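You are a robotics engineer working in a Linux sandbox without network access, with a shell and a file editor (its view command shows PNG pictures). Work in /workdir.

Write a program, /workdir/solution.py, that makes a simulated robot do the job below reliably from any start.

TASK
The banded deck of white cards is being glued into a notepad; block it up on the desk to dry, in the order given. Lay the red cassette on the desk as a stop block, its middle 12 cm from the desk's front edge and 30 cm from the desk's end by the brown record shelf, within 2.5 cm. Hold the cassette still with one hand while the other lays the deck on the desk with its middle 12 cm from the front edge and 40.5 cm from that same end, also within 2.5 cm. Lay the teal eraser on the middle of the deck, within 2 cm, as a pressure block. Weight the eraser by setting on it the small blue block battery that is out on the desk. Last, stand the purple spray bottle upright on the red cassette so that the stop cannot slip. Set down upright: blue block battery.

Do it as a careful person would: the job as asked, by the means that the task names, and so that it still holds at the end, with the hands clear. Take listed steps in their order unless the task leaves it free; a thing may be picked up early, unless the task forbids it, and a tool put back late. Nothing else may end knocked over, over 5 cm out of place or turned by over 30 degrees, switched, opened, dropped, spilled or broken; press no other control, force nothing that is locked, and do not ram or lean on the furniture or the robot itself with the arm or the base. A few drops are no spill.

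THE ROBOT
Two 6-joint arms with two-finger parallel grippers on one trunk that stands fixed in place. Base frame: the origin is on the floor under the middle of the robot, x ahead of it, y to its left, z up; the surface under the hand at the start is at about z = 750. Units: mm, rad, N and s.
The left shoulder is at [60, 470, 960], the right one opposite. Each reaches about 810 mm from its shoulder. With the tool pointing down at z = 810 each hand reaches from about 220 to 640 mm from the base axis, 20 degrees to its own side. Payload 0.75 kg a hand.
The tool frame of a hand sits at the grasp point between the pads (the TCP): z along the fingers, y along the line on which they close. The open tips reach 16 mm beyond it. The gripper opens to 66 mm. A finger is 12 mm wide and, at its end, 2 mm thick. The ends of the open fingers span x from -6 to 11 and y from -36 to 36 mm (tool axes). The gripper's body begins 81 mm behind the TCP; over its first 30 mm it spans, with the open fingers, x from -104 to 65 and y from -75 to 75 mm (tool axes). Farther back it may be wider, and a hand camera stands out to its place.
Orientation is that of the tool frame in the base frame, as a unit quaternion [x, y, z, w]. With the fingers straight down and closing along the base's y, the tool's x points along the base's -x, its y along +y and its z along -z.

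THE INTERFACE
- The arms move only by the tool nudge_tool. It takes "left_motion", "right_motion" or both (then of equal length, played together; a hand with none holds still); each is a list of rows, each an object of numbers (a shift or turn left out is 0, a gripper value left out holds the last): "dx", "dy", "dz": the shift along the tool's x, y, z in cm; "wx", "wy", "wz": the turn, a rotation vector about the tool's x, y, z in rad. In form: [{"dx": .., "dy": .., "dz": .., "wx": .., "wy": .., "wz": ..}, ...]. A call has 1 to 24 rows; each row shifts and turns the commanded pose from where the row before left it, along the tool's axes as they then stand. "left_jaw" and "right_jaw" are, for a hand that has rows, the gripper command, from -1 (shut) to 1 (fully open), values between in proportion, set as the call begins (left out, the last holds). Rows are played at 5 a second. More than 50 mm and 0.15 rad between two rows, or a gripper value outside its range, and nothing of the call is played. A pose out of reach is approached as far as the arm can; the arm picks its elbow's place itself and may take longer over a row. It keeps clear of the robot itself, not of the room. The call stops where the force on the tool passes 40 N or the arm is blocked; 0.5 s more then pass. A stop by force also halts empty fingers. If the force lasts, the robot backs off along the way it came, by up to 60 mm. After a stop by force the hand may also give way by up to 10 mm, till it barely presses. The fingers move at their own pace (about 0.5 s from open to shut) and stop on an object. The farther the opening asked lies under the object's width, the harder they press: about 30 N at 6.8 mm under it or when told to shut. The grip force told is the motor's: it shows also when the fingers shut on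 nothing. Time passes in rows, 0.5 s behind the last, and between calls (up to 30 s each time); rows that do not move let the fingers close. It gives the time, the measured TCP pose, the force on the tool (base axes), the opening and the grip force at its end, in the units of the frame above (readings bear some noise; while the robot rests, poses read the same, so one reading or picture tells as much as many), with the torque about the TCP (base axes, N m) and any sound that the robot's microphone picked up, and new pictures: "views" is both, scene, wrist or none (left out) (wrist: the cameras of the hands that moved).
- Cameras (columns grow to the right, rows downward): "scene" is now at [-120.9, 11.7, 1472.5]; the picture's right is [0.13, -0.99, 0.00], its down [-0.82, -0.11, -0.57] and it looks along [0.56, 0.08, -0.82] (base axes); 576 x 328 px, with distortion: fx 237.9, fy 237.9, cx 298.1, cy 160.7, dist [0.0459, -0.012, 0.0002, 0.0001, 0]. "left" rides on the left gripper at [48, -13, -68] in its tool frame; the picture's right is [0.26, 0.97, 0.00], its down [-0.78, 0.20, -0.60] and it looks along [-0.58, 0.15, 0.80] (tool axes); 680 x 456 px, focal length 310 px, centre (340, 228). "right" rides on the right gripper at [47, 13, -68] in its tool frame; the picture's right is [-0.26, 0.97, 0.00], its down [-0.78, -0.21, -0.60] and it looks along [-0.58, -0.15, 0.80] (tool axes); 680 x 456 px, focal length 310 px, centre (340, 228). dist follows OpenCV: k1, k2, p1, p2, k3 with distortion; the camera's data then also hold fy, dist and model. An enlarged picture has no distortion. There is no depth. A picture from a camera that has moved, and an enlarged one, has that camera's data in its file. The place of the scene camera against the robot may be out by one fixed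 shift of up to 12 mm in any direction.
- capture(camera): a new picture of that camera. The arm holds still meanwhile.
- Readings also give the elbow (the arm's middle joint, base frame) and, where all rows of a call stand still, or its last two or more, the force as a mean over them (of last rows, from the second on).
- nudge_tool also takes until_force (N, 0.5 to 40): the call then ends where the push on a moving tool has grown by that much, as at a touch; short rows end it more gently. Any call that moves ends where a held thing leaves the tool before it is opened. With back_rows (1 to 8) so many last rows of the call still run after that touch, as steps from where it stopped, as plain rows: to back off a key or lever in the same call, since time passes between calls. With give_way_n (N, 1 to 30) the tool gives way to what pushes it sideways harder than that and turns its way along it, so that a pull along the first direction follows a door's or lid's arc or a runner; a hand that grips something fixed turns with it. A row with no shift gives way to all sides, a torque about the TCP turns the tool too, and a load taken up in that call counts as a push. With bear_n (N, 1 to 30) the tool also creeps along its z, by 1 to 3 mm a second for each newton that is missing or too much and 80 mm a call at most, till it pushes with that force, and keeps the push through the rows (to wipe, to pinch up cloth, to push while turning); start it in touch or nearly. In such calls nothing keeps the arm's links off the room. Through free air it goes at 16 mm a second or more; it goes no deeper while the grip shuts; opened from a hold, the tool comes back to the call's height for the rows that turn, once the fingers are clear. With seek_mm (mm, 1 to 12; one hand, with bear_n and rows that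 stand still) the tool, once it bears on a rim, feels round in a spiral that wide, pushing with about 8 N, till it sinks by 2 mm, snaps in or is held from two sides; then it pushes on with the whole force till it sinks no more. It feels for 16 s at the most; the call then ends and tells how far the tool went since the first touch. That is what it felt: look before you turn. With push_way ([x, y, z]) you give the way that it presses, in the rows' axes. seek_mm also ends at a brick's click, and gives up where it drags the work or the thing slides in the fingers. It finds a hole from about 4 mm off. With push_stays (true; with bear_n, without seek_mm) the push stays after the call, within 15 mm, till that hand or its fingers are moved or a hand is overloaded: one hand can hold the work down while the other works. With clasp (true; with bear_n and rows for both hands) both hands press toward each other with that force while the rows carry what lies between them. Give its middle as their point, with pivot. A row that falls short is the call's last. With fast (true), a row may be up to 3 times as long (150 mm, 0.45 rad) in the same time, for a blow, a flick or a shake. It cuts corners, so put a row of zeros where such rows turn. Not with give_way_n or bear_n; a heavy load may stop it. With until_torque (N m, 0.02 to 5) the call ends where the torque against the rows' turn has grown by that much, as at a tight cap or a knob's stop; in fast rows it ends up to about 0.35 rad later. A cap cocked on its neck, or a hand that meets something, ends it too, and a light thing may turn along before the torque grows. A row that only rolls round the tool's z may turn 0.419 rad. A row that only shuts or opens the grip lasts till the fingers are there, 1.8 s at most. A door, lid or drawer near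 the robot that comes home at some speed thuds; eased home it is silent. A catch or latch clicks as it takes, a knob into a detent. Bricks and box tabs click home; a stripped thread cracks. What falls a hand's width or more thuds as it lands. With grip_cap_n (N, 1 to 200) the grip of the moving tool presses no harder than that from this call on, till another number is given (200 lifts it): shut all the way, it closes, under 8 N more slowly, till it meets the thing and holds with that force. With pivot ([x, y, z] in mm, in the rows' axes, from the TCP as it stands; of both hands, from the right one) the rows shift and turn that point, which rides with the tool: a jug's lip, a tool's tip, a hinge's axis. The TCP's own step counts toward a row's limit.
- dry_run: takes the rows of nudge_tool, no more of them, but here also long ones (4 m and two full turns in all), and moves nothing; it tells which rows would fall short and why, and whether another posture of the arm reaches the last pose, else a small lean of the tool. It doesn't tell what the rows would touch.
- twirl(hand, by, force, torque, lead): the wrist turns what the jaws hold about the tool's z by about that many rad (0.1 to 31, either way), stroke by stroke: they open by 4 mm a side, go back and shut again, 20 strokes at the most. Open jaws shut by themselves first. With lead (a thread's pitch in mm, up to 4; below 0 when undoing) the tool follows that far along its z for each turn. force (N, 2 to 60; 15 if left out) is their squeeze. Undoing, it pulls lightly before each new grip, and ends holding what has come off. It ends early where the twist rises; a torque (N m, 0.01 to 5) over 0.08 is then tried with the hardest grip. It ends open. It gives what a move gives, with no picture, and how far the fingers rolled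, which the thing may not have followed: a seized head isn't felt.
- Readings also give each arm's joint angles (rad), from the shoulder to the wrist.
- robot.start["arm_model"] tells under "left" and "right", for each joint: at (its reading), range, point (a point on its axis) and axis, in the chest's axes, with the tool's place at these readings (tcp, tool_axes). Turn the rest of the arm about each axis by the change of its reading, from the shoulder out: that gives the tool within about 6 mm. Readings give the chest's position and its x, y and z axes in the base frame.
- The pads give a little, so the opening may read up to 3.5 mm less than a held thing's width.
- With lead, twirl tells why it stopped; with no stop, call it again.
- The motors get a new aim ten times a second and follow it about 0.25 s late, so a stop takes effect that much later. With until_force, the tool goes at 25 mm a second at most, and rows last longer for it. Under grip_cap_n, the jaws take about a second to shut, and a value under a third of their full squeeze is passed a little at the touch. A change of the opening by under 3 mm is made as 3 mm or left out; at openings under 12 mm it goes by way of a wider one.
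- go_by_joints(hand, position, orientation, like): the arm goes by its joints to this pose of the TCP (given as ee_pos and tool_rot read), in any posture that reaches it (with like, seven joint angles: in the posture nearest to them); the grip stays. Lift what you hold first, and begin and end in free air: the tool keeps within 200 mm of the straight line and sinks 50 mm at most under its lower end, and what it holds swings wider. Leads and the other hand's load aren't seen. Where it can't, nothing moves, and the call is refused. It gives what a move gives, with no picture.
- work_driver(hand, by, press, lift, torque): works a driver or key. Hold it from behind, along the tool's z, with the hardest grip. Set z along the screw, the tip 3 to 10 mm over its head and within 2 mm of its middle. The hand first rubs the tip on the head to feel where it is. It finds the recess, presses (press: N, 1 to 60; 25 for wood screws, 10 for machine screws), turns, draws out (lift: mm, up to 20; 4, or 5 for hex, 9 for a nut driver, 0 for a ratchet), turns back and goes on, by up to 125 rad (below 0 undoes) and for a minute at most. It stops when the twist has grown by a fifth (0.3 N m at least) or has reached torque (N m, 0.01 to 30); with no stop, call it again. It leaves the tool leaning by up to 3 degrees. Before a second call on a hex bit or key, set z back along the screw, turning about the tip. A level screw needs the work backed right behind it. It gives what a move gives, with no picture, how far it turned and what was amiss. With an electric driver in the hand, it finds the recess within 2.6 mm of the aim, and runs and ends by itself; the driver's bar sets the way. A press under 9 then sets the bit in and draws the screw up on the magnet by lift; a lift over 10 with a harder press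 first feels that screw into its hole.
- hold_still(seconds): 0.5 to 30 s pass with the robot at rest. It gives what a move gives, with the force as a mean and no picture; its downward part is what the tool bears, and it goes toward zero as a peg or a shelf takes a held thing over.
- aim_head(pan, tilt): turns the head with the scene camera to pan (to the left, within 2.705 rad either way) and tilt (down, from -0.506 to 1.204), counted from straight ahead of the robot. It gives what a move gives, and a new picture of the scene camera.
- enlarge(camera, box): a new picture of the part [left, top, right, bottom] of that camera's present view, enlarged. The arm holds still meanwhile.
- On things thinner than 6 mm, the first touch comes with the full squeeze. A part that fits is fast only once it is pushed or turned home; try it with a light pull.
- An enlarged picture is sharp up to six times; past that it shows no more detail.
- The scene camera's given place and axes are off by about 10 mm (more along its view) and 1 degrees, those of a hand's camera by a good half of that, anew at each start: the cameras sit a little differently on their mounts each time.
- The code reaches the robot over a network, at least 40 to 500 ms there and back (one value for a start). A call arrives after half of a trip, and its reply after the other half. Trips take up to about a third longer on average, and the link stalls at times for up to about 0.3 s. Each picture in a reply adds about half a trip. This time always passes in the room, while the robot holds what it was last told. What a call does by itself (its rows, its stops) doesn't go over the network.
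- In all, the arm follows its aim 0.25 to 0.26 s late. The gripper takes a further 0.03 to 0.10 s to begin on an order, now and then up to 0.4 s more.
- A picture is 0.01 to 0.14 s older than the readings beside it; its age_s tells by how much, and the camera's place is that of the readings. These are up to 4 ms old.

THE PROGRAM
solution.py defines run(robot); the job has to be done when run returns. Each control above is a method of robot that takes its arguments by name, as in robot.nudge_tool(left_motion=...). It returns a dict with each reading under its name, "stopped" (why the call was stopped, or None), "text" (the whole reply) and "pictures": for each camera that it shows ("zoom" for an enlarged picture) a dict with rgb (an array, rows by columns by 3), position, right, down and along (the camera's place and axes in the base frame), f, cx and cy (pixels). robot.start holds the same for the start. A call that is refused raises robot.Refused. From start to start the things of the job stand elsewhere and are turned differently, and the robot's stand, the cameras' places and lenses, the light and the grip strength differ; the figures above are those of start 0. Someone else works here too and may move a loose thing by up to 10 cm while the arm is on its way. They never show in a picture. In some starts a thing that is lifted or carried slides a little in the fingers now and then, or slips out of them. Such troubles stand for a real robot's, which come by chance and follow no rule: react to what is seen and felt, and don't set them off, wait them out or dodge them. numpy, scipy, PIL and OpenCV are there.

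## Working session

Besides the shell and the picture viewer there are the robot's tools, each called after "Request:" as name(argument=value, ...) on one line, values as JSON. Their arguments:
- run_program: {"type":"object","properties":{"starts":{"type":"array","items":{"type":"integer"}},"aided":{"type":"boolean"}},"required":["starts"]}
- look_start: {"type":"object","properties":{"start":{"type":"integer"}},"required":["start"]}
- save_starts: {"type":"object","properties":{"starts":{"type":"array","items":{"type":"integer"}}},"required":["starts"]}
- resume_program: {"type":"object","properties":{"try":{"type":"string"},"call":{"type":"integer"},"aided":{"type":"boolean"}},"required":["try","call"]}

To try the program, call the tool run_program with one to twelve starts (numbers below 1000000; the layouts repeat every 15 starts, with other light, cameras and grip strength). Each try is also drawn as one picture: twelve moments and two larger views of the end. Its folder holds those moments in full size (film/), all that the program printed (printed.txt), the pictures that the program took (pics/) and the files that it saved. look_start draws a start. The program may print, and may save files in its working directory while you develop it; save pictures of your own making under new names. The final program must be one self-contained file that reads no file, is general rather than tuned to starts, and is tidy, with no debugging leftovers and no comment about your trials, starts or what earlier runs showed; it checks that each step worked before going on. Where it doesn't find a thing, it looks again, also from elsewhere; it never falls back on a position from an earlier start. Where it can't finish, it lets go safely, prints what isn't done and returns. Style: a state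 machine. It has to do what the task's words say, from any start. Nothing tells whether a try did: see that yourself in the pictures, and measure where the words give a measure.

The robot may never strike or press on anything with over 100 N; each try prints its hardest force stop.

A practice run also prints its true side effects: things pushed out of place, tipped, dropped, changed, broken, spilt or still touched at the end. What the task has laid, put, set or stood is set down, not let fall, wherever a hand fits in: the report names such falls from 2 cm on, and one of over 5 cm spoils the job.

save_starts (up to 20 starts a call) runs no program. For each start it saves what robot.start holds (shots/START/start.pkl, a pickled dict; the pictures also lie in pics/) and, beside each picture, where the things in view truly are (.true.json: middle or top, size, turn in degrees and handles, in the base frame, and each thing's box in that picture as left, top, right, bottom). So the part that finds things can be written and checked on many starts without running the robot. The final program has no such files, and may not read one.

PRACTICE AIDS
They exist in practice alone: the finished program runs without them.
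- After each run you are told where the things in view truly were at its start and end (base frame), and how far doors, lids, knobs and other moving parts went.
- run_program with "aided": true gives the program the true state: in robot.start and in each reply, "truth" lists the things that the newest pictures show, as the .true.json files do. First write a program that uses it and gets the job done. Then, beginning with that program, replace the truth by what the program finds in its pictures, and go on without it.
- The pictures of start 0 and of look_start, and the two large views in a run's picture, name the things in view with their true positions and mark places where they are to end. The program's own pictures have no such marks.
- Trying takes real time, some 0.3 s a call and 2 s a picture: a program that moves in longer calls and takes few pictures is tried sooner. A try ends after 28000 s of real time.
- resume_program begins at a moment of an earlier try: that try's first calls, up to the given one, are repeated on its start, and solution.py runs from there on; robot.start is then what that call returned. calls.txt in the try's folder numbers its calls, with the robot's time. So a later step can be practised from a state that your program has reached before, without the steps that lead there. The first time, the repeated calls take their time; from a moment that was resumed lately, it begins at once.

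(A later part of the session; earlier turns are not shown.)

```bash
cd /workdir && cat src/00_head.py src/10_geometry.py src/20_view.py
```

```text
"""Blocks up a glued deck of cards on the desk: stop block, deck, pressure block and weights.

Units are mm, rad and N. Poses are 4 x 4 matrices in the robot's base frame.
"""
import copy
import itertools
import math
from dataclasses import dataclass, replace
from enum import Enum, auto
from functools import cached_property

import cv2
import numpy as np
from scipy.ndimage import maximum_filter
from scipy.optimize import least_squares
from scipy.spatial import ConvexHull
from scipy.spatial.transform import Rotation


class Setback(Exception):
    """A step did not work out; the job looks at the desk again and retries."""


# ---------------------------------------------------------------- geometry

X, Y, Z = 0, 1, 2


def turn(axis, angle):
    """Pose (or stack of poses) that turns about a coordinate axis."""
    angle = np.asarray(angle, float)
    pose = np.tile(np.eye(4), angle.shape + (1, 1))
    a, b = (axis + 1) % 3, (axis + 2) % 3
    pose[..., a, a] = pose[..., b, b] = np.cos(angle)
    pose[..., b, a] = np.sin(angle)
    pose[..., a, b] = -np.sin(angle)
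    return pose


def shift(x=0.0, y=0.0, z=0.0):
    """Pose (or stack of poses) that only shifts."""
    offset = np.stack(np.broadcast_arrays(x, y, z), -1)
    pose = np.tile(np.eye(4), offset.shape[:-1] + (1, 1))
    pose[..., :3, 3] = offset
    return pose


def twist(step):
    """Pose from a shift and a rotation vector, six numbers in all."""
    pose = shift(*step[:3])
    pose[:3, :3] = Rotation.from_rotvec(step[3:]).as_matrix()
    return pose


def between(start, end):
    """The six numbers that lead from one pose to another, along the first one's axes."""
    step = np.linalg.solve(start, end)
    return np.r_[step[:3, 3], Rotation.from_matrix(step[:3, :3]).as_rotvec()]


def sweep(start, end, spin=0.0, count=20):
    """Poses along the straight line between two poses; spin is a part of the turn, taken about the vertical."""
    share = np.linspace(0, 1, count)
    rest = between(start, turn(Z, -spin) @ end)[3:]
    poses = turn(Z, spin * share) @ start
    poses[:, :3, :3] = poses[:, :3, :3] @ Rotation.from_rotvec(share[:, None] * rest).as_matrix()
    poses[:, :3, 3] = np.linspace(start[:3, 3], end[:3, 3], count)
    return poses


def apply(pose, points):
    """Points carried by a pose (or by each of a stack of poses)."""
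    return np.asarray(points, float) @ np.swapaxes(pose[..., :3, :3], -1, -2) + pose[..., None, :3, 3]


def yaw_of(pose):
    return math.atan2(pose[1, 0], pose[0, 0])


def upright(pose):
    """The level pose with the same origin and heading."""
    return shift(*pose[:3, 3]) @ turn(Z, yaw_of(pose))


def is_lying(pose):
    return pose[Z, Z] < 0.7


def pointing(yaw, lean, roll=0.0):
    """Orientation of a tool that points down, leaning about its closing line and then across it."""
    return turn(Z, yaw) @ turn(X, roll) @ turn(Y, math.pi - np.asarray(lean))


def unit(vectors):
    return vectors / np.maximum(np.linalg.norm(vectors, axis=-1, keepdims=True), 1e-9)


def block(xs, ys, zs):
    """Corner points of a block."""
    return np.array(list(itertools.product(xs, ys, zs)), float)


@dataclass
class Solid:
    """A block with rounded edges, to keep clear of."""
    pose: np.ndarray
    half: np.ndarray
    radius: float = 0.0

    @classmethod
    def spanning(cls, xs, ys, zs, frame=np.eye(4)):
        bounds = np.array([xs, ys, zs], float)
        return cls(frame @ shift(*bounds.mean(1)), np.ptp(bounds, axis=1) / 2)

    def corners(self):
        return apply(self.pose, block(*zip(-self.half - 0.8 * self.radius, self.half + 0.8 * self.radius)))

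    def top(self):
        return self.corners()[:, Z].max()

    def distance(self, points):
        outside = np.abs((points - self.pose[:3, 3]) @ self.pose[:3, :3]) - self.half
        beyond = np.maximum(outside, 0)
        return np.sqrt(np.einsum("...i,...i", beyond, beyond)) + np.minimum(outside.max(-1), 0) - self.radius


def clearance(centres, radii, solids, enough=80.0):
    """Least distance from a set of balls (or from each of a stack of sets) to the solids."""
    least = np.full(centres.shape[:-2], enough)
    low, high = centres.reshape(-1, 3).min(0), centres.reshape(-1, 3).max(0)
    for solid in solids:
        corners, reach = solid.corners(), enough + np.max(radii)
        if (corners.max(0) + reach > low).all() and (corners.min(0) - reach < high).all():
            least = np.minimum(least, (solid.distance(centres) - radii).min(-1))
    return least


def crowding(room, margin):
    """A cost that grows as the room falls below the margin."""
    return np.maximum(1 - room / margin, 0) ** 2


# ---------------------------------------------------------------- arm kinematics

DESK_HEIGHT = 750.0
HANDS = ("left", "right")
UPPER_ARM = (60.0, 0.0, 300.0)
FOREARM = 300.0
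WRIST_TO_TOOL = 199.7
OPENING = 66.0
TIP = np.array([3.3, 0.0, 15.5])  # middle of the line on which the fingertips meet, tool frame


class Linkage:
    """One arm's links, and how its true joint angles and camera differ from the readings."""

    # joint offsets, sag of shoulder and elbow, camera shift, camera turn
    ERROR_SPREAD = np.r_[np.radians([2, 1.5, 2, 5, 3, 3, 0.6, 0.6]), 8, 8, 12, np.radians([0.7] * 3)]

    def __init__(self, hand, start):
        self.side = 1 if hand == "left" else -1
        self.shoulder = np.add(start["arm_model"][hand]["point"][1], start["chest position"])
        tool = self.frames(joints_in(start, hand))[2]
        self.drawn_mount = np.linalg.solve(tool, camera_pose_in(start["pictures"][hand]))
        self.error = np.zeros(len(self.ERROR_SPREAD))

    def frames(self, q):
        """Poses of elbow, wrist and tool at these joint angles."""
        q = np.moveaxis(np.asarray(q, float), -1, 0)
        elbow = shift(*self.shoulder) @ turn(Z, -self.side * q[0]) @ turn(Y, q[1]) @ shift(*UPPER_ARM)
        wrist = elbow @ turn(Y, q[2]) @ shift(z=FOREARM)
        tool = wrist @ turn(Z, -self.side * q[3]) @ turn(Y, q[4]) @ turn(Z, -self.side * q[5])
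        return elbow, wrist, tool @ shift(z=WRIST_TO_TOOL)

    def solve(self, tool):
        """Joint angles for a tool pose, elbow up; NaN where it is out of reach."""
        wrist = tool[..., :3, 3] - WRIST_TO_TOOL * tool[..., :3, Z] - self.shoulder
        x, y, z = np.moveaxis(wrist, -1, 0)
        upper, crank = np.linalg.norm(UPPER_ARM), math.atan2(UPPER_ARM[0], UPPER_ARM[2])
        with np.errstate(invalid="ignore"):
            bend = np.arccos((x * x + y * y + z * z - upper ** 2 - FOREARM ** 2) / (2 * upper * FOREARM))
            azimuth = np.arctan2(y, x)
            lift = np.arctan2(np.hypot(x, y), z) - crank
            lift -= np.arctan2(FOREARM * np.sin(bend), upper + FOREARM * np.cos(bend))
            rest = turn(Y, -lift - bend - crank) @ turn(Z, -azimuth) @ tool
            return np.stack([-self.side * azimuth, lift, bend + crank,
                             -self.side * np.arctan2(rest[..., 1, 2], rest[..., 0, 2]),
                             np.arccos(np.clip(rest[..., 2, 2], -1, 1)),
                             -self.side * np.arctan2(rest[..., 2, 1], -rest[..., 2, 0])], -1)

    def deviation(self, q):
        """True joint angles less the motors' ones."""
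        forearm = np.sin(q[..., 1] + q[..., 2])
        deviation = np.zeros_like(q) + self.error[:6]
        deviation[..., 1] += self.error[6] * (np.sin(q[..., 1] + 0.2) + forearm) * 0.6
        deviation[..., 2] += self.error[7] * forearm
        return deviation

    def true_tool(self, q):
        return self.frames(q + self.deviation(q))[2]

    def motor_angles(self, tool):
        q = self.solve(tool)
        return q - self.deviation(q - self.deviation(q))

    def mount(self):
        """The camera's pose in the tool frame."""
        return self.drawn_mount @ twist(self.error[8:])

    def camera(self, q):
        return self.true_tool(q) @ self.mount()


class Head:
    """How the scene camera's true pose differs from the one that comes with its pictures."""

    ERROR_SPREAD = np.r_[10, 10, 14, np.radians([1.2] * 3)]

    def __init__(self):
        self.error = np.zeros(len(self.ERROR_SPREAD))

    def camera(self, given):
        return given @ twist(self.error)


def joints_in(reply, hand):
    return np.delete(np.array(reply[hand + "_joint angles"], float), 2)


def camera_pose_in(picture):
    pose = shift(*picture["position"])
    axes = np.column_stack([picture[axis] for axis in ("right", "down", "along")])
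    pose[:3, :3] = Rotation.from_matrix(axes).as_matrix()
    return pose


# ---------------------------------------------------------------- pictures

# Colour cues: weights on the white-balanced channels, and the least step that counts as an edge.
CUES = {
    "light": ((1 / 3, 1 / 3, 1 / 3), 0.025),
    "label": ((0.0, 1.0, 0.0), 0.25),
    "tan": ((0.5, 0.5, -1.0), 0.03),
    "red": ((1.0, -1.0, 0.0), 0.06),
    "teal": ((-1.0, 0.7, 0.3), 0.06),
    "blue": ((-0.2, -0.8, 1.0), 0.04),
    "metal": ((0.5, 0.2, -1.0), 0.08),
    "purple": ((0.2, -1.0, 0.8), 0.05),
    "orange": ((1.0, 0.0, -1.0), 0.1),
}

# Colours under white light: direction in RGB, how far it may stray, and the least brightness.
COLOURS = {
    "white": ((0.575, 0.577, 0.580), 0.035, 0.4),
    "tan": ((0.615, 0.590, 0.523), 0.024, 0.4),
    "red": ((0.817, 0.433, 0.382), 0.10, 0.08),
    "teal": ((0.309, 0.646, 0.698), 0.10, 0.1),
    "blue": ((0.398, 0.525, 0.752), 0.09, 0.1),
    "purple": ((0.518, 0.414, 0.749), 0.085, 0.08),
    "orange": ((0.793, 0.552, 0.257), 0.09, 0.15),
}

# Outline of a finger in the tool frame: x, y outward from its pad, z.
FINGER_END = np.array([[8.2, 0, 14.7], [-1.5, 0, 14.7], [8.2, 2.4, 14.7], [-1.5, 2.4, 14.7]])
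FINGER_SLOPE = np.array([[0.206, 0.096, -1], [-0.351, 0.096, -1], [0.206, 0.426, -1], [-0.351, 0.426, -1]])
FINGER_ROOT = np.array([[24, 7, -58], [-27, 7, -58], [24, 30, -58], [-27, 30, -58]])
PAD_INSET = 0.3


def finger_points(points, side, gap):
    """Points of the finger on one side (1 or -1) of the tool, at this opening."""
    return (points + [0, gap / 2 - PAD_INSET, 0]) * [1, side, 1]


class View:
    """A picture with the camera that took it."""

    def __init__(self, picture, mounting, reading, gap=None):
        self.rgb = picture["rgb"]
        self.focal = picture["f"]
        self.centre = np.array([picture["cx"], picture["cy"]]) - 0.5
        self.mounting, self.reading, self.gap = mounting, reading, gap
        self.update()
        pixels = self.rgb[::4, ::4].reshape(-1, 3).astype(float)
        level = pixels.sum(1)
        white = np.median(pixels[(level >= np.percentile(level, 75)) & (level <= np.percentile(level, 95))], 0)
        self.balanced = (self.rgb / white).astype(np.float32)
        self.smooth = cv2.blur(self.balanced, (3, 3))

    def update(self):
        """Takes up the present calibration."""
        self.pose = self.mounting.camera(self.reading)
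        self.position = self.pose[:3, 3]
        self.hidden = np.zeros(self.rgb.shape[:2], np.uint8)
        if self.gap is not None:
            tool, knuckle = self.mounting.true_tool(self.reading), FINGER_END + 45 * FINGER_SLOPE
            self.hidden = self.without(apply(tool, finger_points(piece, side, self.gap)) for side in (1, -1)
                                       for piece in (np.r_[FINGER_END, knuckle], np.r_[knuckle, FINGER_ROOT])).hidden

    def without(self, bodies):
        """The same view with these convex bodies masked out."""
        view = copy.copy(self)
        view.hidden = self.hidden.copy()
        for body in bodies:
            if self.depth(body).max() > 10:
                outline = cv2.convexHull(self.project(body).round().astype(np.int32))
                cv2.fillConvexPoly(view.hidden, outline, 1)
                cv2.polylines(view.hidden, [outline], True, 1, 7)
        return view

    def depth(self, points):
        return (points - self.position) @ self.pose[:3, Z]

    def project(self, points):
        local = (points - self.position) @ self.pose[:3, :3]
        return local[..., :2] / np.maximum(local[..., 2:], 5.0) * self.focal + self.centre

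    def bearings(self, pixels):
        """Unit rays through pixels, in the camera's axes."""
        return unit(np.c_[(np.atleast_2d(pixels) - self.centre) / self.focal, np.ones(len(np.atleast_2d(pixels)))])

    def shows(self, pixels):
        """Which pixels lie in the picture and are not masked out."""
        rows, columns = self.hidden.shape
        u, v = np.moveaxis(np.round(pixels).astype(int), -1, 0)
        inside = (u > 1) & (v > 1) & (u < columns - 2) & (v < rows - 2)
        return inside & (self.hidden[np.clip(v, 0, rows - 1), np.clip(u, 0, columns - 1)] == 0)


def colour_share(views, colour, places):
    """For a 2-D array of places, the share of the views that show this colour there."""
    direction, tolerance, least = COLOURS[colour]
    votes, voters = 0.1, 0.25
    for view in views:
        pixels = view.project(places)
        rgb, seen = sample(view.smooth, pixels), view.shows(pixels)
        likeness = np.clip(2 - np.linalg.norm(unit(rgb) - direction, axis=-1) / tolerance, 0, 1)
        votes, voters = votes + likeness * (rgb.mean(-1) > least) * seen, voters + seen
    return (votes / voters).astype(np.float32)


def sample(image, pixels):
    """Interpolated values of an image at a 2-D array of pixel positions."""
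    return cv2.remap(image, pixels.astype(np.float32), None, cv2.INTER_LINEAR, borderMode=cv2.BORDER_REPLICATE)


# ---------------------------------------------------------------- calibration


def fingertip_edges(views):
    """Measures the open fingers' outline in a hand's pictures.

    Returns the edges of the finger model (tool frame) and a pixel seen on each.
    """
    view, linkage = views[0], views[0].mounting
    shade = np.minimum(np.sort([v.balanced.mean(2) for v in views], 0)[-2:].mean(0), 0.8)
    edges, signs = [], []
    for side in (-1, 1):
        end, back = (finger_points(FINGER_END + length * FINGER_SLOPE, side, OPENING) for length in (0, 22))
        for a, b in ((back[2], end[2]), (end[0], end[1]), (end[1], back[1])):
            edges += [(a + t * (b - a), a + (t + 0.01) * (b - a)) for t in np.linspace(0.2, 0.8, 7)]
            signs += [-side] * 7
    edges = np.array(edges)
    offsets = block(np.arange(-16, 17), np.arange(-16, 17), np.arange(-28, 29, 2))
    local = apply(np.linalg.inv(linkage.drawn_mount), edges) - offsets[:, None, None]
    pixels = local[..., :2] / local[..., 2:] * view.focal + view.centre
    normals = unit(pixels[:, :, 1] - pixels[:, :, 0]) @ [[0, -1], [1, 0]] * np.array(signs)[:, None]
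    soft = cv2.GaussianBlur(shade, (0, 0), 2.0)
    best = (sample(soft, pixels[:, :, 0] + 3 * normals) - sample(soft, pixels[:, :, 0] - 3 * normals)).sum(1).argmax()
    expected, normals = pixels[best], normals[best]
    steps = np.arange(-6, 6.01, 0.25)
    slope = np.diff(sample(shade, expected[:, :1] + steps[:, None] * normals[:, None]), axis=1).clip(0) ** 4
    found = slope @ (steps[1:] + steps[:-1]) / 2 / (slope.sum(1) + 1e-12)
    return edges, expected[:, 0] + found[:, None] * normals


def matched_rays(views):
    """Finds the same spots in pairs of pictures. Returns the pictures' indices and the two bearings."""
    sift = cv2.SIFT_create(contrastThreshold=0.012, enable_precise_upscale=True)
    features = []
    for view in views:
        free = cv2.erode(1 - view.hidden, np.ones((11, 11)))
        spots, looks = sift.detectAndCompute(cv2.cvtColor(view.rgb, cv2.COLOR_RGB2GRAY), free)
        looks = np.ones((0, 128)) if looks is None else np.sqrt(looks / looks.sum(1, keepdims=True))
        features.append((view.bearings(np.reshape([spot.pt for spot in spots], (-1, 2))), looks))
    indices, bearings = [], []
    for a, b in itertools.combinations(range(len(views)), 2):
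        likeness = features[a][1] @ features[b][1].T
        if min(likeness.shape) < 8 or np.linalg.norm(views[a].position - views[b].position) < 25:
            continue
        best = likeness.argmax(1)
        second, first = np.sqrt(np.maximum(1 - np.partition(likeness, -2, 1)[:, -2:], 0)).T
        good = np.nonzero((likeness.argmax(0)[best] == np.arange(len(best))) & (first < 0.78 * second))[0]
        indices += [(a, b)] * len(good)
        bearings += zip(features[a][0][good], features[b][0][best[good]])
    return np.reshape(indices, (-1, 2)), np.reshape(bearings, (-1, 2, 3))


def calibrate(views):
    """Finds the errors of arms and cameras: rays to the same spot must meet, and the fingers lie where seen.

    Returns the number of matches that agree, for each mounting.
    """
    mountings = list(dict.fromkeys(view.mounting for view in views))
    spread = np.concatenate([m.ERROR_SPREAD for m in mountings])
    splits = np.cumsum([len(m.ERROR_SPREAD) for m in mountings])[:-1]
    hands = [[v for v in views if v.mounting is m] for m in mountings if isinstance(m, Linkage)]
    fingers = [(own[0], *fingertip_edges(own)) for own in hands]

    def adopt(x):
        for mounting, error in zip(mountings, np.split(x * spread, splits)):
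            mounting.error = error

    def finger_misfit():
        misfit = []
        for view, edges, pixels in fingers:
            local = apply(np.linalg.inv(view.mounting.mount()), edges)
            misfit.append((unit(np.cross(local[:, 0], local[:, 1])) * view.bearings(pixels)).sum(1) * view.focal)
        return np.concatenate(misfit)

    def meet(indices, bearings):
        """By how many pixels the rays miss each other, and where they meet."""
        poses = np.array([view.mounting.camera(view.reading) for view in views])[indices]
        a, b = np.einsum("nkij,nkj->kni", poses[..., :3, :3], bearings)
        base = poses[:, 1, :3, 3] - poses[:, 0, :3, 3]
        across, normal_a, normal_b = np.cross(a, b), np.cross(base, a), np.cross(base, b)
        miss = (base * across).sum(1) / np.sqrt((normal_a ** 2 + normal_b ** 2).sum(1) + 1e-9)
        distance = (normal_b * across).sum(1) / ((across ** 2).sum(1) + 1e-9)
        return miss * views[-1].focal, poses[:, 0, :3, 3] + a * distance[:, None]

    def soften(misfit, scale):
        return np.sign(misfit) * np.sqrt(np.log1p((misfit / scale) ** 2))

    def solve(misfit, x):
        def residuals(x):
            adopt(x)
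            return np.r_[misfit(), soften(finger_misfit(), 2.0) * 3, x]
        x = least_squares(residuals, x, max_nfev=15).x
        adopt(x)
        for view in views:
            view.update()
        return x

    x = solve(finger_misfit, np.zeros(len(spread)))
    indices, bearings = matched_rays(views)
    pairs = indices @ [len(views), 1]
    for scale in (12.0, 4.0, 1.5, 0.7):
        miss, spots = meet(indices, bearings)
        keep = (np.abs(miss) < 3 * scale) & (np.abs(spots[:, Z] - DESK_HEIGHT - 40) < 70 + 12 * scale)
        weight = np.minimum(1.0, 15 / np.bincount(pairs[keep], minlength=len(views) ** 2)[pairs[keep]]) ** 0.5
        x = solve(lambda: weight * soften(meet(indices[keep], bearings[keep])[0], scale), x)
    agreeing = indices[np.abs(meet(indices, bearings)[0]) < 1.0].ravel()
    return {m: sum(views[i].mounting is m for i in agreeing) for m in mountings}
```

```bash
cd /workdir && cat src/30_things.py src/40_arm.py
```

```text
# ---------------------------------------------------------------- the things of the job


def plate(xs, ys, z):
    return block(xs, ys, (z - 0.1, z))


def rings(*sections, count=24):
    """Points on level ellipses, each given by its two half axes and its height."""
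    angles = np.arange(count) * 2 * math.pi / count
    return np.array([(a * math.cos(t), b * math.sin(t), z) for a, b, z in sections for t in angles])


def prism(profile, half_width):
    return np.array([(x, y, z) for x, z in profile for y in (-half_width, half_width)], float)


class Outline:
    """Spots along the edges of convex parts, each with the colour cue that its part shows.

    cover: lowest and highest corner of a block that hides what lies behind it.
    """

    def __init__(self, spacing, parts, cover=None):
        self.cover, spots = cover, []
        for cue, corners in parts:
            hull = ConvexHull(corners)
            normals = hull.equations[:, :3]
            for (face, k), other in np.ndenumerate(hull.neighbors):
                a, b = corners[np.delete(hull.simplices[face], k)]
                length = np.linalg.norm(b - a)
                if other > face and length > 1 and normals[face] @ normals[other] < 0.9999:
                    count = math.ceil(length / spacing)
                    spots += [(a + (b - a) * (i + 0.5) / count, (b - a) / length, normals[face], normals[other],
                               length / count, *CUES[cue]) for i in range(count)]
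        self.points, self.tangents, *self.faces, self.lengths, self.cues, self.steps = map(np.array, zip(*spots))

    def contour(self, poses, view):
        """The spots on a part's contour, for a stack of poses.

        Returns for each the index of its pose and of its spot, its place and the way outward.
        """
        eye = apply(np.linalg.inv(poses), [view.position])[:, 0]
        first, second = (eye @ face.T > (self.points * face).sum(1) for face in self.faces)
        pose, spot = np.nonzero(first != second)
        sight = eye[pose] - self.points[spot]
        if self.cover is not None:
            crossings = np.sort((np.array(self.cover)[:, None] - self.points[spot]) / (sight + 1e-9), 0)
            free = np.maximum(crossings[0].max(1), 0) > crossings[1].min(1)
            pose, spot, sight = pose[free], spot[free], sight[free]
        outward = unit(np.cross(self.tangents[spot], sight))
        outward *= np.sign((outward * (self.faces[0] + self.faces[1])[spot]).sum(1, keepdims=True))
        places = np.einsum("nij,nj->ni", poses[pose, :3, :3], self.points[spot]) + poses[pose, :3, 3]
        return pose, spot, places, np.einsum("nij,nj->ni", poses[pose, :3, :3], outward)

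    def profiles(self, view, spot, places, outward, offsets):
        """Each spot's cue at offsets across the contour, in least steps, and whether the view shows it."""
        pixels = view.project(places[:, None] + offsets[..., None] * outward[:, None])
        colours = np.concatenate([sample(view.balanced, pixels[i:i + 30000]) for i in range(0, len(pixels), 30000)])
        steps = self.steps[spot] * np.clip(colours.max((1, 2)), 0.3, 1)  # in a shadow, all steps are smaller
        return np.einsum("nkc,nc->nk", colours, self.cues[spot]) / steps[:, None], view.shows(pixels)

    def support(self, poses, views, width):
        """For each pose: the share of its contour that the views bear out, and the share that they show."""
        borne, shown, whole = np.full((3, len(poses)), 1e-6) * [[0], [1], [2]]
        for view in views:
            pose, spot, places, outward = self.contour(poses, view)
            if not len(spot):
                continue
            offsets = np.maximum(width, 1.8 * view.depth(places) / view.focal)[:, None] * [-1, 1]
            values, seen = self.profiles(view, spot, places, outward, offsets)
            lengths = self.lengths[spot] * seen.all(1)
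            borne += np.bincount(pose, lengths * np.clip(values[:, 0] - values[:, 1], -0.5, 1), len(poses))
            shown += np.bincount(pose, lengths, len(poses))
            whole += np.bincount(pose, self.lengths[spot], len(poses)) / len(views)
        return borne / (shown + np.maximum(0.1 * whole, 15)), shown / whole

    def edges(self, pose, view, reach):
        """Looks across the contour for the true edges. Returns places, ways outward, offsets and their scatter."""
        _, spot, places, outward = self.contour(pose[None], view)
        pixel = np.maximum(view.depth(places), 20) / view.focal
        stride = np.maximum(reach / 14, 0.4 * pixel)
        values, seen = self.profiles(view, spot, places, outward, stride[:, None] * np.arange(-20, 21))
        drop = cv2.filter2D(values, -1, EDGE_KERNEL, borderType=cv2.BORDER_REPLICATE)
        clear = cv2.erode(seen.astype(np.uint8), np.ones((1, 7)))
        nearness = np.exp(-0.5 * (np.arange(-20, 21) / 12) ** 2)
        peaks = (drop >= np.roll(drop, 1, 1)) & (drop >= np.roll(drop, -1, 1))
        merit = np.sqrt(np.clip(drop, 0, 6)) * nearness * clear * peaks
        best, rows = 4 + merit[:, 4:-4].argmax(1), np.arange(len(spot))
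        before, peak, after = (drop[rows, best + k] for k in (-1, 0, 1))
        offsets = stride * (best - 20 + 0.5 * (before - after) / np.minimum(before - 2 * peak + after, -1e-6))
        good = (merit[rows, best] > 0) & (peak > 0.4)
        scatter = np.hypot(0.25, 0.6 * pixel) * np.sqrt(20 / self.lengths[spot] / np.clip(peak, 0.4, 1))
        return places[good], outward[good], offsets[good], scatter[good]

    def fit(self, pose, views, freedom):
        """Moves a pose onto the edges seen. freedom: how far it may shift along and turn about the base's axes."""
        anchor = shift(*pose[:3, 3])
        within, step = np.linalg.solve(anchor, pose), np.zeros(6)
        for reach in np.minimum((12, 8, 5, 3, 2, 2), 3 * freedom[:3].max()):
            found = [self.edges(pose, view, reach) for view in views]
            places, outward, offsets, scatter = (np.concatenate(column) for column in zip(*found))
            slopes = np.c_[outward, np.cross(places - pose[:3, 3], outward)]
            change = np.zeros(6)
            for _ in range(4):
                doubt = 1 + ((offsets - slopes @ change) / np.maximum(reach / 3, scatter / 2)) ** 2
                weighted = slopes.T / (scatter * doubt) ** 2
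                change = np.linalg.solve(weighted @ slopes + np.diag(freedom ** -2),
                                         weighted @ offsets - step / freedom ** 2)
            step += change
            pose = anchor @ twist(step) @ within
        return pose


EDGE_KERNEL = np.array([[0.05, 0.14, 0.26, 0.33, 0.22, 0, -0.22, -0.33, -0.26, -0.14, -0.05]])
RESTING = np.array([60, 60, 1.0, 0.002, 0.002, 1.0])
UNTOUCHED = np.array([1.5, 1.5, 1.0, 0.002, 0.002, 0.02])
TUMBLED = np.array([60, 60, 8.0, 0.2, 0.2, 1.0])
GRIPPED = np.array([0.7, 0.7, 10, 0.002, 0.002, 0.01])


def straight_in(depth):
    """Stops on the way to a grasp, seen from it, beginning where the fingertips are clear of the thing."""
    return shift(z=[-depth, 16 - depth, 0])


def tilting_in(side, width):
    """Stops on the way round a flat thing almost as wide as the opening: the finger on one side goes down
    beside it and nudges it along while the other swings down."""
    pivot, slack = TIP + [0, side * OPENING / 2, 0], (OPENING - width) / 2
    outward, angle, back = np.array([(0, 0, 30), (8 - slack, 0.23, 12), (8 - slack, 0.23, 0), (-6, 0.23, 0),
                                     (1.5 * slack - 12, 0, 0)]).T
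    return shift(y=side * outward) @ shift(*pivot) @ turn(X, side * angle) @ shift(*-pivot) @ shift(z=-back)


def tools_at(places, bite, yaws=(0, 180), leans=range(-50, 51, 10)):
    """Poses of a tool whose fingertips reach a bite beyond a place; angles in degrees."""
    return np.array([shift(*place) @ pointing(*np.radians([yaw, lean])) @ shift(*-TIP) @ shift(z=bite)
                     for place in places for yaw in yaws for lean in leans])


@dataclass(eq=False)
class Grip:
    """A way to take a thing."""
    tools: np.ndarray  # the poses that the tool may have in the thing's frame
    width: float  # what the fingers close on
    opening: float
    way_in: np.ndarray
    cost: float = 0.0


def wide_grips(tools, width, cost=0.0):
    return [Grip(tools, width, OPENING, tilting_in(side, width), cost) for side in (1, -1)]


@dataclass(eq=False)
class Thing:
    """A thing's looks and build, in its own frame: the origin under its middle, x along its length."""
    name: str
    size: tuple
    outline: Outline
    patches: list  # colours, and the places that have them
    grips: list
    blocks: tuple = ()  # its bulk, if that is not just its size
    stances: tuple = ()  # other ways in which it may come to lie
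    weight: float = 0.0  # where it is enough to pull the arm down

    YAWS = turn(Z, np.arange(36) * math.pi / 18)
    CELL = 3.0

    def solids(self, pose):
        length, width, height = self.size
        whole = [((-length / 2, length / 2), (-width / 2, width / 2), (0, height))]
        return [Solid.spanning(*bounds, pose) for bounds in self.blocks or whole]

    @cached_property
    def bulk(self):
        """Points all through the thing, 20 mm apart at most."""
        return np.concatenate([
            apply(solid.pose, block(*(np.linspace(-h, h, math.ceil(h / 10) + 1) for h in solid.half)))
            for solid in self.solids(np.eye(4))])

    def foot(self, pose):
        """The height of its lowest point."""
        return apply(pose, self.bulk)[..., Z].min(-1)

    def stance_of(self, pose):
        """The same attitude, with the middle over the origin and the foot at no height."""
        return shift(*-apply(pose, self.bulk)[:, :2].mean(0), -self.foot(pose)) @ pose

    def colour_fit(self, views, x, y, level, stance):
        """How well the patches match the views, for every yaw at every cell of a grid."""
        layers, merit = {}, 1.0
        for colour, places in self.patches:
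            share = 0
            for place in apply(stance, places):
                key = colour, round(place[Z])
                if key not in layers:
                    layers[key] = colour_share(views, colour, np.dstack([x, y, np.full(x.shape, level + key[1])]))
                cells = np.round(apply(self.YAWS, [place])[:, 0] / self.CELL).astype(int)
                share = share + np.array([np.roll(layers[key], (-b, -a), (0, 1)) for a, b, _ in cells]) / len(places)
            merit = merit * (0.1 + 0.9 * share)
        return merit

    def find(self, views, area, level, stance, any_yaw=True):
        """The poses at this level, within the area, that fit the views best, each with how well (up to 1)."""
        x, y = np.meshgrid(*(np.arange(low - 60, high + 60, self.CELL) for low, high in area))
        merit = self.colour_fit(views, x, y, level, stance)
        merit[:, :20] = merit[:, -20:] = merit[..., :20] = merit[..., -20:] = 0
        merit[self.YAWS[:, X, X] < -0.1] *= any_yaw
        merit = maximum_filter(merit, 3, mode="wrap") * 0.5 + merit * 0.5
        peaks = np.argwhere(merit == maximum_filter(merit, (3, 7, 7), mode="wrap"))
        peaks = peaks[np.argsort(-merit[tuple(peaks.T)])[:24]]
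        around = shift(*block((-4, 0, 4), (-4, 0, 4), (0,)).T)[:, None] @ turn(Z, [-0.09, 0, 0.09])
        trials = []
        for yaw, row, column in peaks:
            poses = shift(x[row, column], y[row, column], level) @ self.YAWS[yaw] @ around.reshape(-1, 4, 4) @ stance
            centre = apply(poses[0], [(0, 0, self.size[Z] / 2)])[0]
            best = sorted(views, key=lambda view: (not view.shows(view.project(centre)),
                                                   abs(view.depth(centre) / view.focal - 0.6)))[:6]
            support = self.outline.support(poses, best[:3], 3.0)[0] * merit[yaw, row, column] ** 0.5
            trials.append((support.max(), poses[support.argmax()], best))
        trials.sort(key=lambda trial: -trial[0])
        freedom = TUMBLED if is_lying(stance) and len(views) > 2 else RESTING
        fits = np.array([self.outline.fit(pose, best, freedom) for _, pose, best in trials[:6]])
        flat = fits @ np.linalg.inv(stance)
        cell = np.c_[np.arctan2(flat[:, 1, 0], flat[:, 0, 0]) * 18 / math.pi,
                     (flat[:, [Y, X], 3] - (y[0, 0], x[0, 0])) / self.CELL].round().astype(int) % merit.shape
        quality = self.outline.support(fits, views, 1.5)[0] * merit[tuple(cell.T)] ** 0.25
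        return list(zip(fits, quality * flat[:, Z, Z] ** 2))


CASSETTE = Thing(
    "cassette", (100, 64, 9.5),
    Outline(6, [("red", block((-49.4, 49.4), (-31.4, 31.4), (0.3, 9))),
                ("label", plate((-44.4, 44.4), (-7.1, 27.6), 9))]),
    [("red", block((-44, -22, 0, 22, 44), (-19, -28), (9,))),
     ("red", np.r_[block((-47, 47), (-5, 10, 25), (9,)), block((-25, 0, 25), (29.5,), (9,))]),
     ("white", np.r_[block((-40, 40), (-3, 22), (9,)), block((-20, 20), (24,), (9,))])],
    wide_grips(tools_at([(0, 0, 5.5)], 3), 64))
DECK = Thing(
    "deck", (100, 58, 11),
    Outline(6, [("light", plate((-49.8, 49.8), (-29, 29), 11)), ("tan", block((24.3, 35.8), (-29, 29), (2, 11)))]),
    [("tan", block((27, 33), (-25, -12, 0, 12, 25), (11,))),
     ("white", block((19, 41), (-24, -10, 10, 24), (11,))),
     ("white", block((-45, -15), (-23, 23), (11,)))],
    wide_grips(tools_at([(0, 0, 5.8)], 3), 58))
ERASER = Thing(
    "eraser", (62, 22, 12),
    Outline(4, [("teal", block((-29.7, 7.7), (-10.8, 10.8), (1.5, 11.7))),
                ("light", plate((7.7, 29.8), (-10.4, 10.4), 11.4))]),
    [("teal", block((-27, -16, -6, 5), (-8, 8), (11,))), ("white", block((12, 26), (-7, 7), (11,)))],
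    [Grip(tools_at([(0, 0, 6.2)], 3), 22, 54, straight_in(31)),
     Grip(tools_at([(x, 0, 6.2) for x in (-14, 0, 14)], 3), 22, 38, straight_in(31), cost=2.0),
     *wide_grips(tools_at([(0, 0, 6.2)], 3, yaws=(90, 270)), 61, cost=4.0)])
BATTERY_CASE = np.r_[block((-12.8, 12.8), (-6.5, 6.5), (0.5, 45)), block((-10.8, 10.8), (-8.4, 8.4), (0.5, 45))]
BATTERY_CORE = ((-11.5, -7.3, 1), (11.5, 7.3, 44.5))
TERMINALS = [("metal", rings((r, r, 45), (r, r, 48), count=8) + [x, 0, 0]) for x, r in ((-6.4, 2.9), (6.4, 4.2))]
BATTERY = Thing(
    "battery", (26, 18, 48),
    Outline(4, [("blue", BATTERY_CASE), *TERMINALS], cover=BATTERY_CORE),
    [("blue", block((-10, 10), (-5, 5), (4, 22, 42)))],
    [Grip(tools_at([(0, 0, 28)], 5, (0, 180), range(-140, 141, 10)), 17.5, 50, straight_in(48)),
     Grip(tools_at([(0, 0, 28)], 5, (90, 270), range(-140, 141, 10)), 26, 58, straight_in(48), cost=0.5),
     Grip(tools_at([(0, 0, 14)], 4, (90, 270), range(-140, 141, 10)), 26, 44, straight_in(40), cost=2.5),
     Grip(np.concatenate([shift(z=24) @ turn(X, side * math.pi / 2) @ tools_at([(0, 0, 0)], 4, (0, 180))
                          for side in (1, -1)]), 47, OPENING, straight_in(35), cost=3.0)],
    stances=(shift(0, 24, 8.5) @ turn(X, math.pi / 2), shift(-24, 0, 13) @ turn(Y, math.pi / 2)))
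BOTTLE = Thing(
    "bottle", (80, 52, 222),
    Outline(7, [("purple", rings((39, 25, 0), (40, 26, 75), (37, 24.5, 88), (13.5, 13.5, 135))),
                ("orange", rings((16.5, 16.5, 159), (16.5, 16.5, 178))),
                ("orange", block((-58.5, -45.5), (-7.8, 7.8), (204, 219))),
                ("orange", prism([(-44, 153), (-39, 153), (-46.5, 172), (-40, 172)], 7.5)),
                ("orange", prism([(-46.5, 172), (-40, 172), (-41, 196), (-34, 196)], 7.5)),
                ("light", plate((-44.5, 26), (-11, 11), 222))],
            cover=((-44, -12, 194), (36, 12, 220))),
    [("purple", rings((34, 21, 5), (34, 21, 75), (16, 12, 115), count=6)),
     ("orange", np.r_[block((-55, -49), (-4, 4), (212,)), block((-42,), (-4, 4), (168,)),
                      block((-12, 12), (0,), (168,))])],
    [Grip(tools_at([(0, 0, 204)], 12), 24, 56, straight_in(52)),
     Grip(np.r_[tools_at([(0, 0, 145)], 10, range(90, 271, 15), range(60, 121, 15)),
                tools_at([(0, 0, 145)], 10, range(-90, 91, 15), range(-120, -59, 15))], 27, 47, straight_in(50), 2.0)],
    blocks=(((-40, 40), (-26, 26), (0, 110)), ((-26, 26), (-19, 19), (110, 180)), ((-59, 42), (-13, 13), (150, 223))),
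    stances=tuple(shift(0, side * 100, 26) @ turn(X, side * math.pi / 2) for side in (1, -1)),
    weight=4.0)
THINGS = (CASSETTE, DECK, ERASER, BATTERY, BOTTLE)


def right_end_up(pose, views):
    """A lying battery's pose, or the one end for end: the bottom is plain blue, the top bears the terminals."""
    spots = np.concatenate([rings((r, r, 45), count=6) + [x, 0, 0] for x in (-6.4, 6.4) for r in (0.8, 2.2)])

    def blueness(pose):
        values, weights = [0.16], [0.3]  # an end that no view shows counts as halfway
        for view in views:
            pixels = view.project(apply(BATTERY.outline.fit(pose, [view], 2 * UNTOUCHED), spots))
            red, _, blue = sample(view.balanced, pixels[None])[0].T
            values += list((blue - red) / (blue + red + 0.02))
            weights += list(view.shows(pixels) * max(unit(view.position - pose[:3, 3]) @ pose[:3, Z], 0) ** 4)
        return np.average(values, weights=weights)

    return min((pose, pose @ shift(z=45.5) @ turn(Y, math.pi)), key=blueness)
# ---------------------------------------------------------------- moving an arm

JOINT_RANGE = np.array([[-2.95, -1.7, 0.62, -2.9, 0.22, -2.9], [2.95, 1.12, 3.0, 2.9, 2.1, 2.9]])
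FINGER_BALLS = [(4, -3, 9), (7, -20, 14), (10, -40, 22), (10, -62, 25)]  # outward from the pad, z, radius
BODY_BALLS = [(0, y, -93, 20) for y in (-60, -30, 0, 30, 60)] + [
    (52, -13, -76, 19), (52, 13, -76, 19), (-5, 0, -120, 34), (-50, 0, -122, 22), (-82, 0, -122, 30),
    (0, 0, -165, 33), (0, 0, -200, 38)]
FOREARM_BALLS = [(0, 0, -z, 40) for z in (55, 110, 170, 235, 300)]
PARKING = {"left": shift(200, 420, 1100) @ pointing(-0.5, 0.0), "right": shift(250, -450, 1080) @ pointing(0.5, 0.0)}
COMPLIANCE = np.array([5.0, 6.5, 3.7]) * 1e-6  # of the three big joints, rad per N mm
PATH_STEPS = 50


def softness(q):
    """How far each joint sags from its command under the arm's weight, and how far friction makes it trail."""
    strain = math.sin(q[1] + 0.2) + 0.7 * math.sin(q[1] + q[2])
    return np.array([0, -18, -3, 0, 0, 0]) * strain * 1e-3, np.array([2.5, 9 + 7 * abs(strain), 5.5, 2, 2, 3]) * 1e-3


def bulges(low):
    """Offsets along a path that bend it aside and, unless it is to stay low, well upward."""
    random, share = np.random.default_rng(1), np.linspace(0, 1, PATH_STEPS)
    offsets = [np.zeros((PATH_STEPS, 3))]
    for size in np.geomspace(20, 300, 120):
        knots = [0, random.uniform(0.1, 0.45), random.uniform(0.55, 0.9), 1]
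        bends = size * (random.normal(0, 0.5, 3) + random.normal(0, 0.2, (2, 3)))
        bends[:, Z] = np.abs(bends[:, Z]) * (random.choice([0, 0, 0.1, 0.5]) if low else 1.5)
        offsets.append(np.column_stack([np.interp(share, knots, [0, *way, 0]) for way in bends.T]))
    return np.array(offsets)


@dataclass
class Load:
    """A thing in a hand, and its pose in the tool frame."""
    thing: Thing
    within: np.ndarray


class Arm:
    """One arm with its gripper and camera. Its poses are true ones, after calibration."""

    def __init__(self, robot, hand):
        self.robot, self.hand = robot, hand
        self.linkage = Linkage(hand, robot.start)
        self.load = None
        self.read(robot.start)
        self.aim = self.q + softness(self.q)[0]  # the motor angles that were last commanded
        self.effort = np.zeros(3)  # the force read at the end of the last move, less the load's weight

    def read(self, reply):
        self.q, self.gap = joints_in(reply, self.hand), reply[self.hand + "_finger_gap"]

    @property
    def pose(self):
        return self.linkage.true_tool(self.q)

    # -- reach and room

    def angles(self, poses):
        """Motor angles for poses, and how far they stay inside the joints' range (below 0: out of reach)."""
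        q = self.linkage.motor_angles(poses)
        spare = np.minimum(q - JOINT_RANGE[0], JOINT_RANGE[1] - q).min(-1)
        return np.nan_to_num(q), np.nan_to_num(spare, nan=-1.0)

    def balls(self, q, gap=None):
        """Centres and radii of balls that fill hand and forearm; without a gap, the fingers are left out."""
        _, wrist, tool = self.linkage.frames(q + self.linkage.deviation(q))
        fingers = [] if gap is None else [(0, side * (gap / 2 + out), z, radius)
                                          for side in (1, -1) for out, z, radius in FINGER_BALLS]
        hand, forearm = np.array(fingers + BODY_BALLS, float), np.array(FOREARM_BALLS, float)
        centres = np.concatenate([apply(tool, hand[:, :3]), apply(wrist, forearm[:, :3])], -2)
        return centres, np.r_[hand[:, 3], forearm[:, 3]]

    def solids(self, pose=None):
        """Hand and forearm as they are, or as they would be in a pose."""
        balls = self.balls(self.q, self.gap) if pose is None else self.balls(self.angles(pose)[0], OPENING)
        return [Solid(shift(*centre), np.zeros(3), radius) for centre, radius in zip(*balls)]

    def direct_lines(self, start, goal, load):
        """The plainest ways between two poses. A load turns either way about the vertical and keeps its height."""
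        if load is None:
            return self.linkage.true_tool(np.linspace(*self.angles(np.array([start, goal]))[0], PATH_STEPS))[None]
        spin = yaw_of(goal @ np.linalg.inv(start))
        lines = np.array([sweep(start, goal, way, PATH_STEPS)
                          for way in (spin, spin - math.copysign(2 * math.pi, spin))])
        feet = load.thing.foot(lines @ load.within)
        return shift(z=np.linspace(feet[0, 0], feet[0, -1], PATH_STEPS) - feet) @ lines

    def route(self, start, goal, solids, load=None, margin=30.0):
        """A path of motor angles between two poses that keeps clear of the solids, or None.

        A load stays low, and may pass close over what is lower still.
        """
        spare = self.angles(np.array([start, goal]))[1]
        if spare[1] < 0:
            return None
        lines = self.direct_lines(start, goal, load)
        for offsets in (np.zeros((1, PATH_STEPS, 3)), bulges(low=load is not None)):
            poses = (shift(*np.moveaxis(offsets, -1, 0))[:, None] @ lines).reshape(-1, PATH_STEPS, 4, 4)
            paths, leeway = self.angles(poses)
            turns = np.abs(np.diff(paths, axis=1)).max(2)
            possible = (leeway.min(1) > min(spare[0], 0) - 0.04) & (turns.max(1) < 0.4)
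            if not possible.any():
                continue
            poses, paths = poses[possible], paths[possible]
            steps = np.linalg.norm(np.diff(poses[..., :3, 3], axis=1), axis=-1) + 40 * turns[possible]
            cost = steps.sum(1)
            room = clearance(*self.balls(paths, self.gap if load is None else OPENING / 2), solids) / margin
            if load is not None:
                carried = apply(poses @ load.within, load.thing.bulk)
                feet = carried[..., Z].min(-1)
                tall = [solid for solid in solids if solid.top() > max(feet.min() - 4, solids[0].top())]
                room = np.minimum(room, clearance(carried, 0.0, tall) / (0.8 * margin))
                cost += 8 * (feet.mean(1) - feet.min())
            tightest = np.minimum(room[:, 0], room[:, -1])
            if len(offsets) == 1 and (room.min(1) < np.minimum(tightest, 1) - 0.1).all():
                continue
            cost += 25 * (crowding(room[:, 1:], 1.0) * steps).sum(1)
            cost[room.min(1) < np.minimum(tightest - 0.1, 0.3)] = np.inf
            if cost.min() < np.inf:
                return paths[cost.argmin()]
        return None

    # -- motion

    def nudge(self, rows, **options):
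        reply = self.robot.nudge_tool(**{self.hand + "_motion": rows}, **options)
        self.read(reply)
        if any(rows) or "bear_n" in options:
            self.effort = np.add(reply[self.hand + "_ft_force"], (0, 0, self.load.thing.weight if self.load else 0))
        if reply["stopped"]:
            raise Setback(reply["stopped"])
        return reply

    def lag(self):
        """How far the joints trail their command: as was planned, unless the motors' effort tells otherwise."""
        sag, play = softness(self.q)
        lag = np.clip(self.aim - self.q - sag, -play, play)
        wrists = self.linkage.frames(self.q + 1e-3 * np.eye(4, 6, -1))[1][:, :3, 3]
        felt = -COMPLIANCE * (1e3 * (wrists[1:] - wrists[0]) @ self.effort) - 0.27 * sag[:3]
        lag[:3] = np.where(np.abs(felt - lag[:3]) > 0.008, felt, lag[:3])
        return lag

    def follow(self, path, pace, rest=1):
        """Follows a path of motor angles, easing in and out; pace is the mean travel per row."""
        tools = self.linkage.frames(path)[2]
        steps = np.maximum(np.linalg.norm(np.diff(tools[:, :3, 3], axis=0), axis=1),
                           250 * np.linalg.norm(np.diff(tools[:, :3, :3], axis=0), axis=(1, 2)) / math.sqrt(2))
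        travel = np.r_[0, np.cumsum(steps + 1e-6)]
        marks = travel[-1] * (1 - np.cos(np.linspace(0, math.pi, 2 + math.ceil(travel[-1] / pace)))) / 2
        wanted = np.column_stack([np.interp(marks, travel, joint) for joint in path.T])
        lag, rows = self.lag(), []
        self.aim = self.q + softness(self.q)[0] + lag
        for before, q in zip(np.vstack([self.q, wanted[1:-1]]), wanted[1:]):
            sag, play = softness(q)
            lag = np.clip(lag + 12 * (q - before), -play, play)
            rows += self.rows(self.aim, q + sag + lag)
            self.aim = q + sag + lag
        rows += [{}] * rest
        for first in range(0, len(rows), 24):
            self.nudge(rows[first:first + 24])

    def rows(self, start, end):
        """Rows that take the commanded pose from one set of motor angles to another."""
        step = between(*self.linkage.frames([start, end])[2])
        if np.linalg.norm(step[:3]) > 48 or np.linalg.norm(step[3:]) > 0.145:
            return self.rows(start, (start + end) / 2) + self.rows((start + end) / 2, end)
        return [dict(zip(("dx", "dy", "dz", "wx", "wy", "wz"), (step * [0.1, 0.1, 0.1, 1, 1, 1]).tolist()))]

    def travel(self, goal, solids, margin=30.0, short=0.0):
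        """Goes to a pose, or till it is so far short of it, round whatever is in the way."""
        paths = (self.route(self.pose, goal, solids, self.load, share * margin) for share in (1, 0.6))
        path = next((path for path in paths if path is not None), None)
        if path is None:
            raise Setback(f"no free way for the {self.hand} hand")
        left = np.linalg.norm(self.linkage.true_tool(path)[:, :3, 3] - goal[:3, 3], axis=1)
        self.follow(path[:2 + np.nonzero(left >= short)[0][-1]], 22 if self.load is None else 12)

    def glide(self, *stops, pace=8, rest=1):
        """Goes in straight lines through poses."""
        path, spare = self.angles(np.concatenate([sweep(a, b) for a, b in zip((self.pose, *stops), stops)]))
        if spare.min() < -0.15 or np.abs(np.diff(path, axis=0)).max() > 0.5:
            raise Setback(f"out of reach for the {self.hand} hand")
        self.follow(path, pace, rest)

    def settle(self, goal, tolerance=1.8):
        """Goes to a pose and corrects what the soft joints leave."""
        for _ in range(3):
            self.glide(goal, rest=2)
            if np.linalg.norm(between(self.pose, goal)[:3]) < tolerance:
                break

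    def shifts(self, offset, count):
        """So many rows that together shift the commanded pose by an offset in the base frame."""
        return [dict(zip(("dx", "dy", "dz"), (0.1 * (offset @ self.pose[:3, :3]) / count).tolist()))] * count

    def press_down(self, force, rows, slide=(0, 0, 0), stay=False):
        """Creeps down till the hand bears on something with this force, and may slide. Returns the view from there."""
        return self.look(self.shifts(slide, rows), bear_n=force, push_way=(-self.pose[Z, :3]).tolist(), push_stays=stay)

    def set_gap(self, gap):
        self.nudge([{}] * 3, **{self.hand + "_jaw": float(np.clip(2 * gap / OPENING - 1, -1, 1))})

    def look(self, rows=None, **options):
        picture = self.nudge(rows or [{}] * 2, views="wrist", **options)["pictures"][self.hand]
        return View(picture, self.linkage, self.q, self.gap)
```

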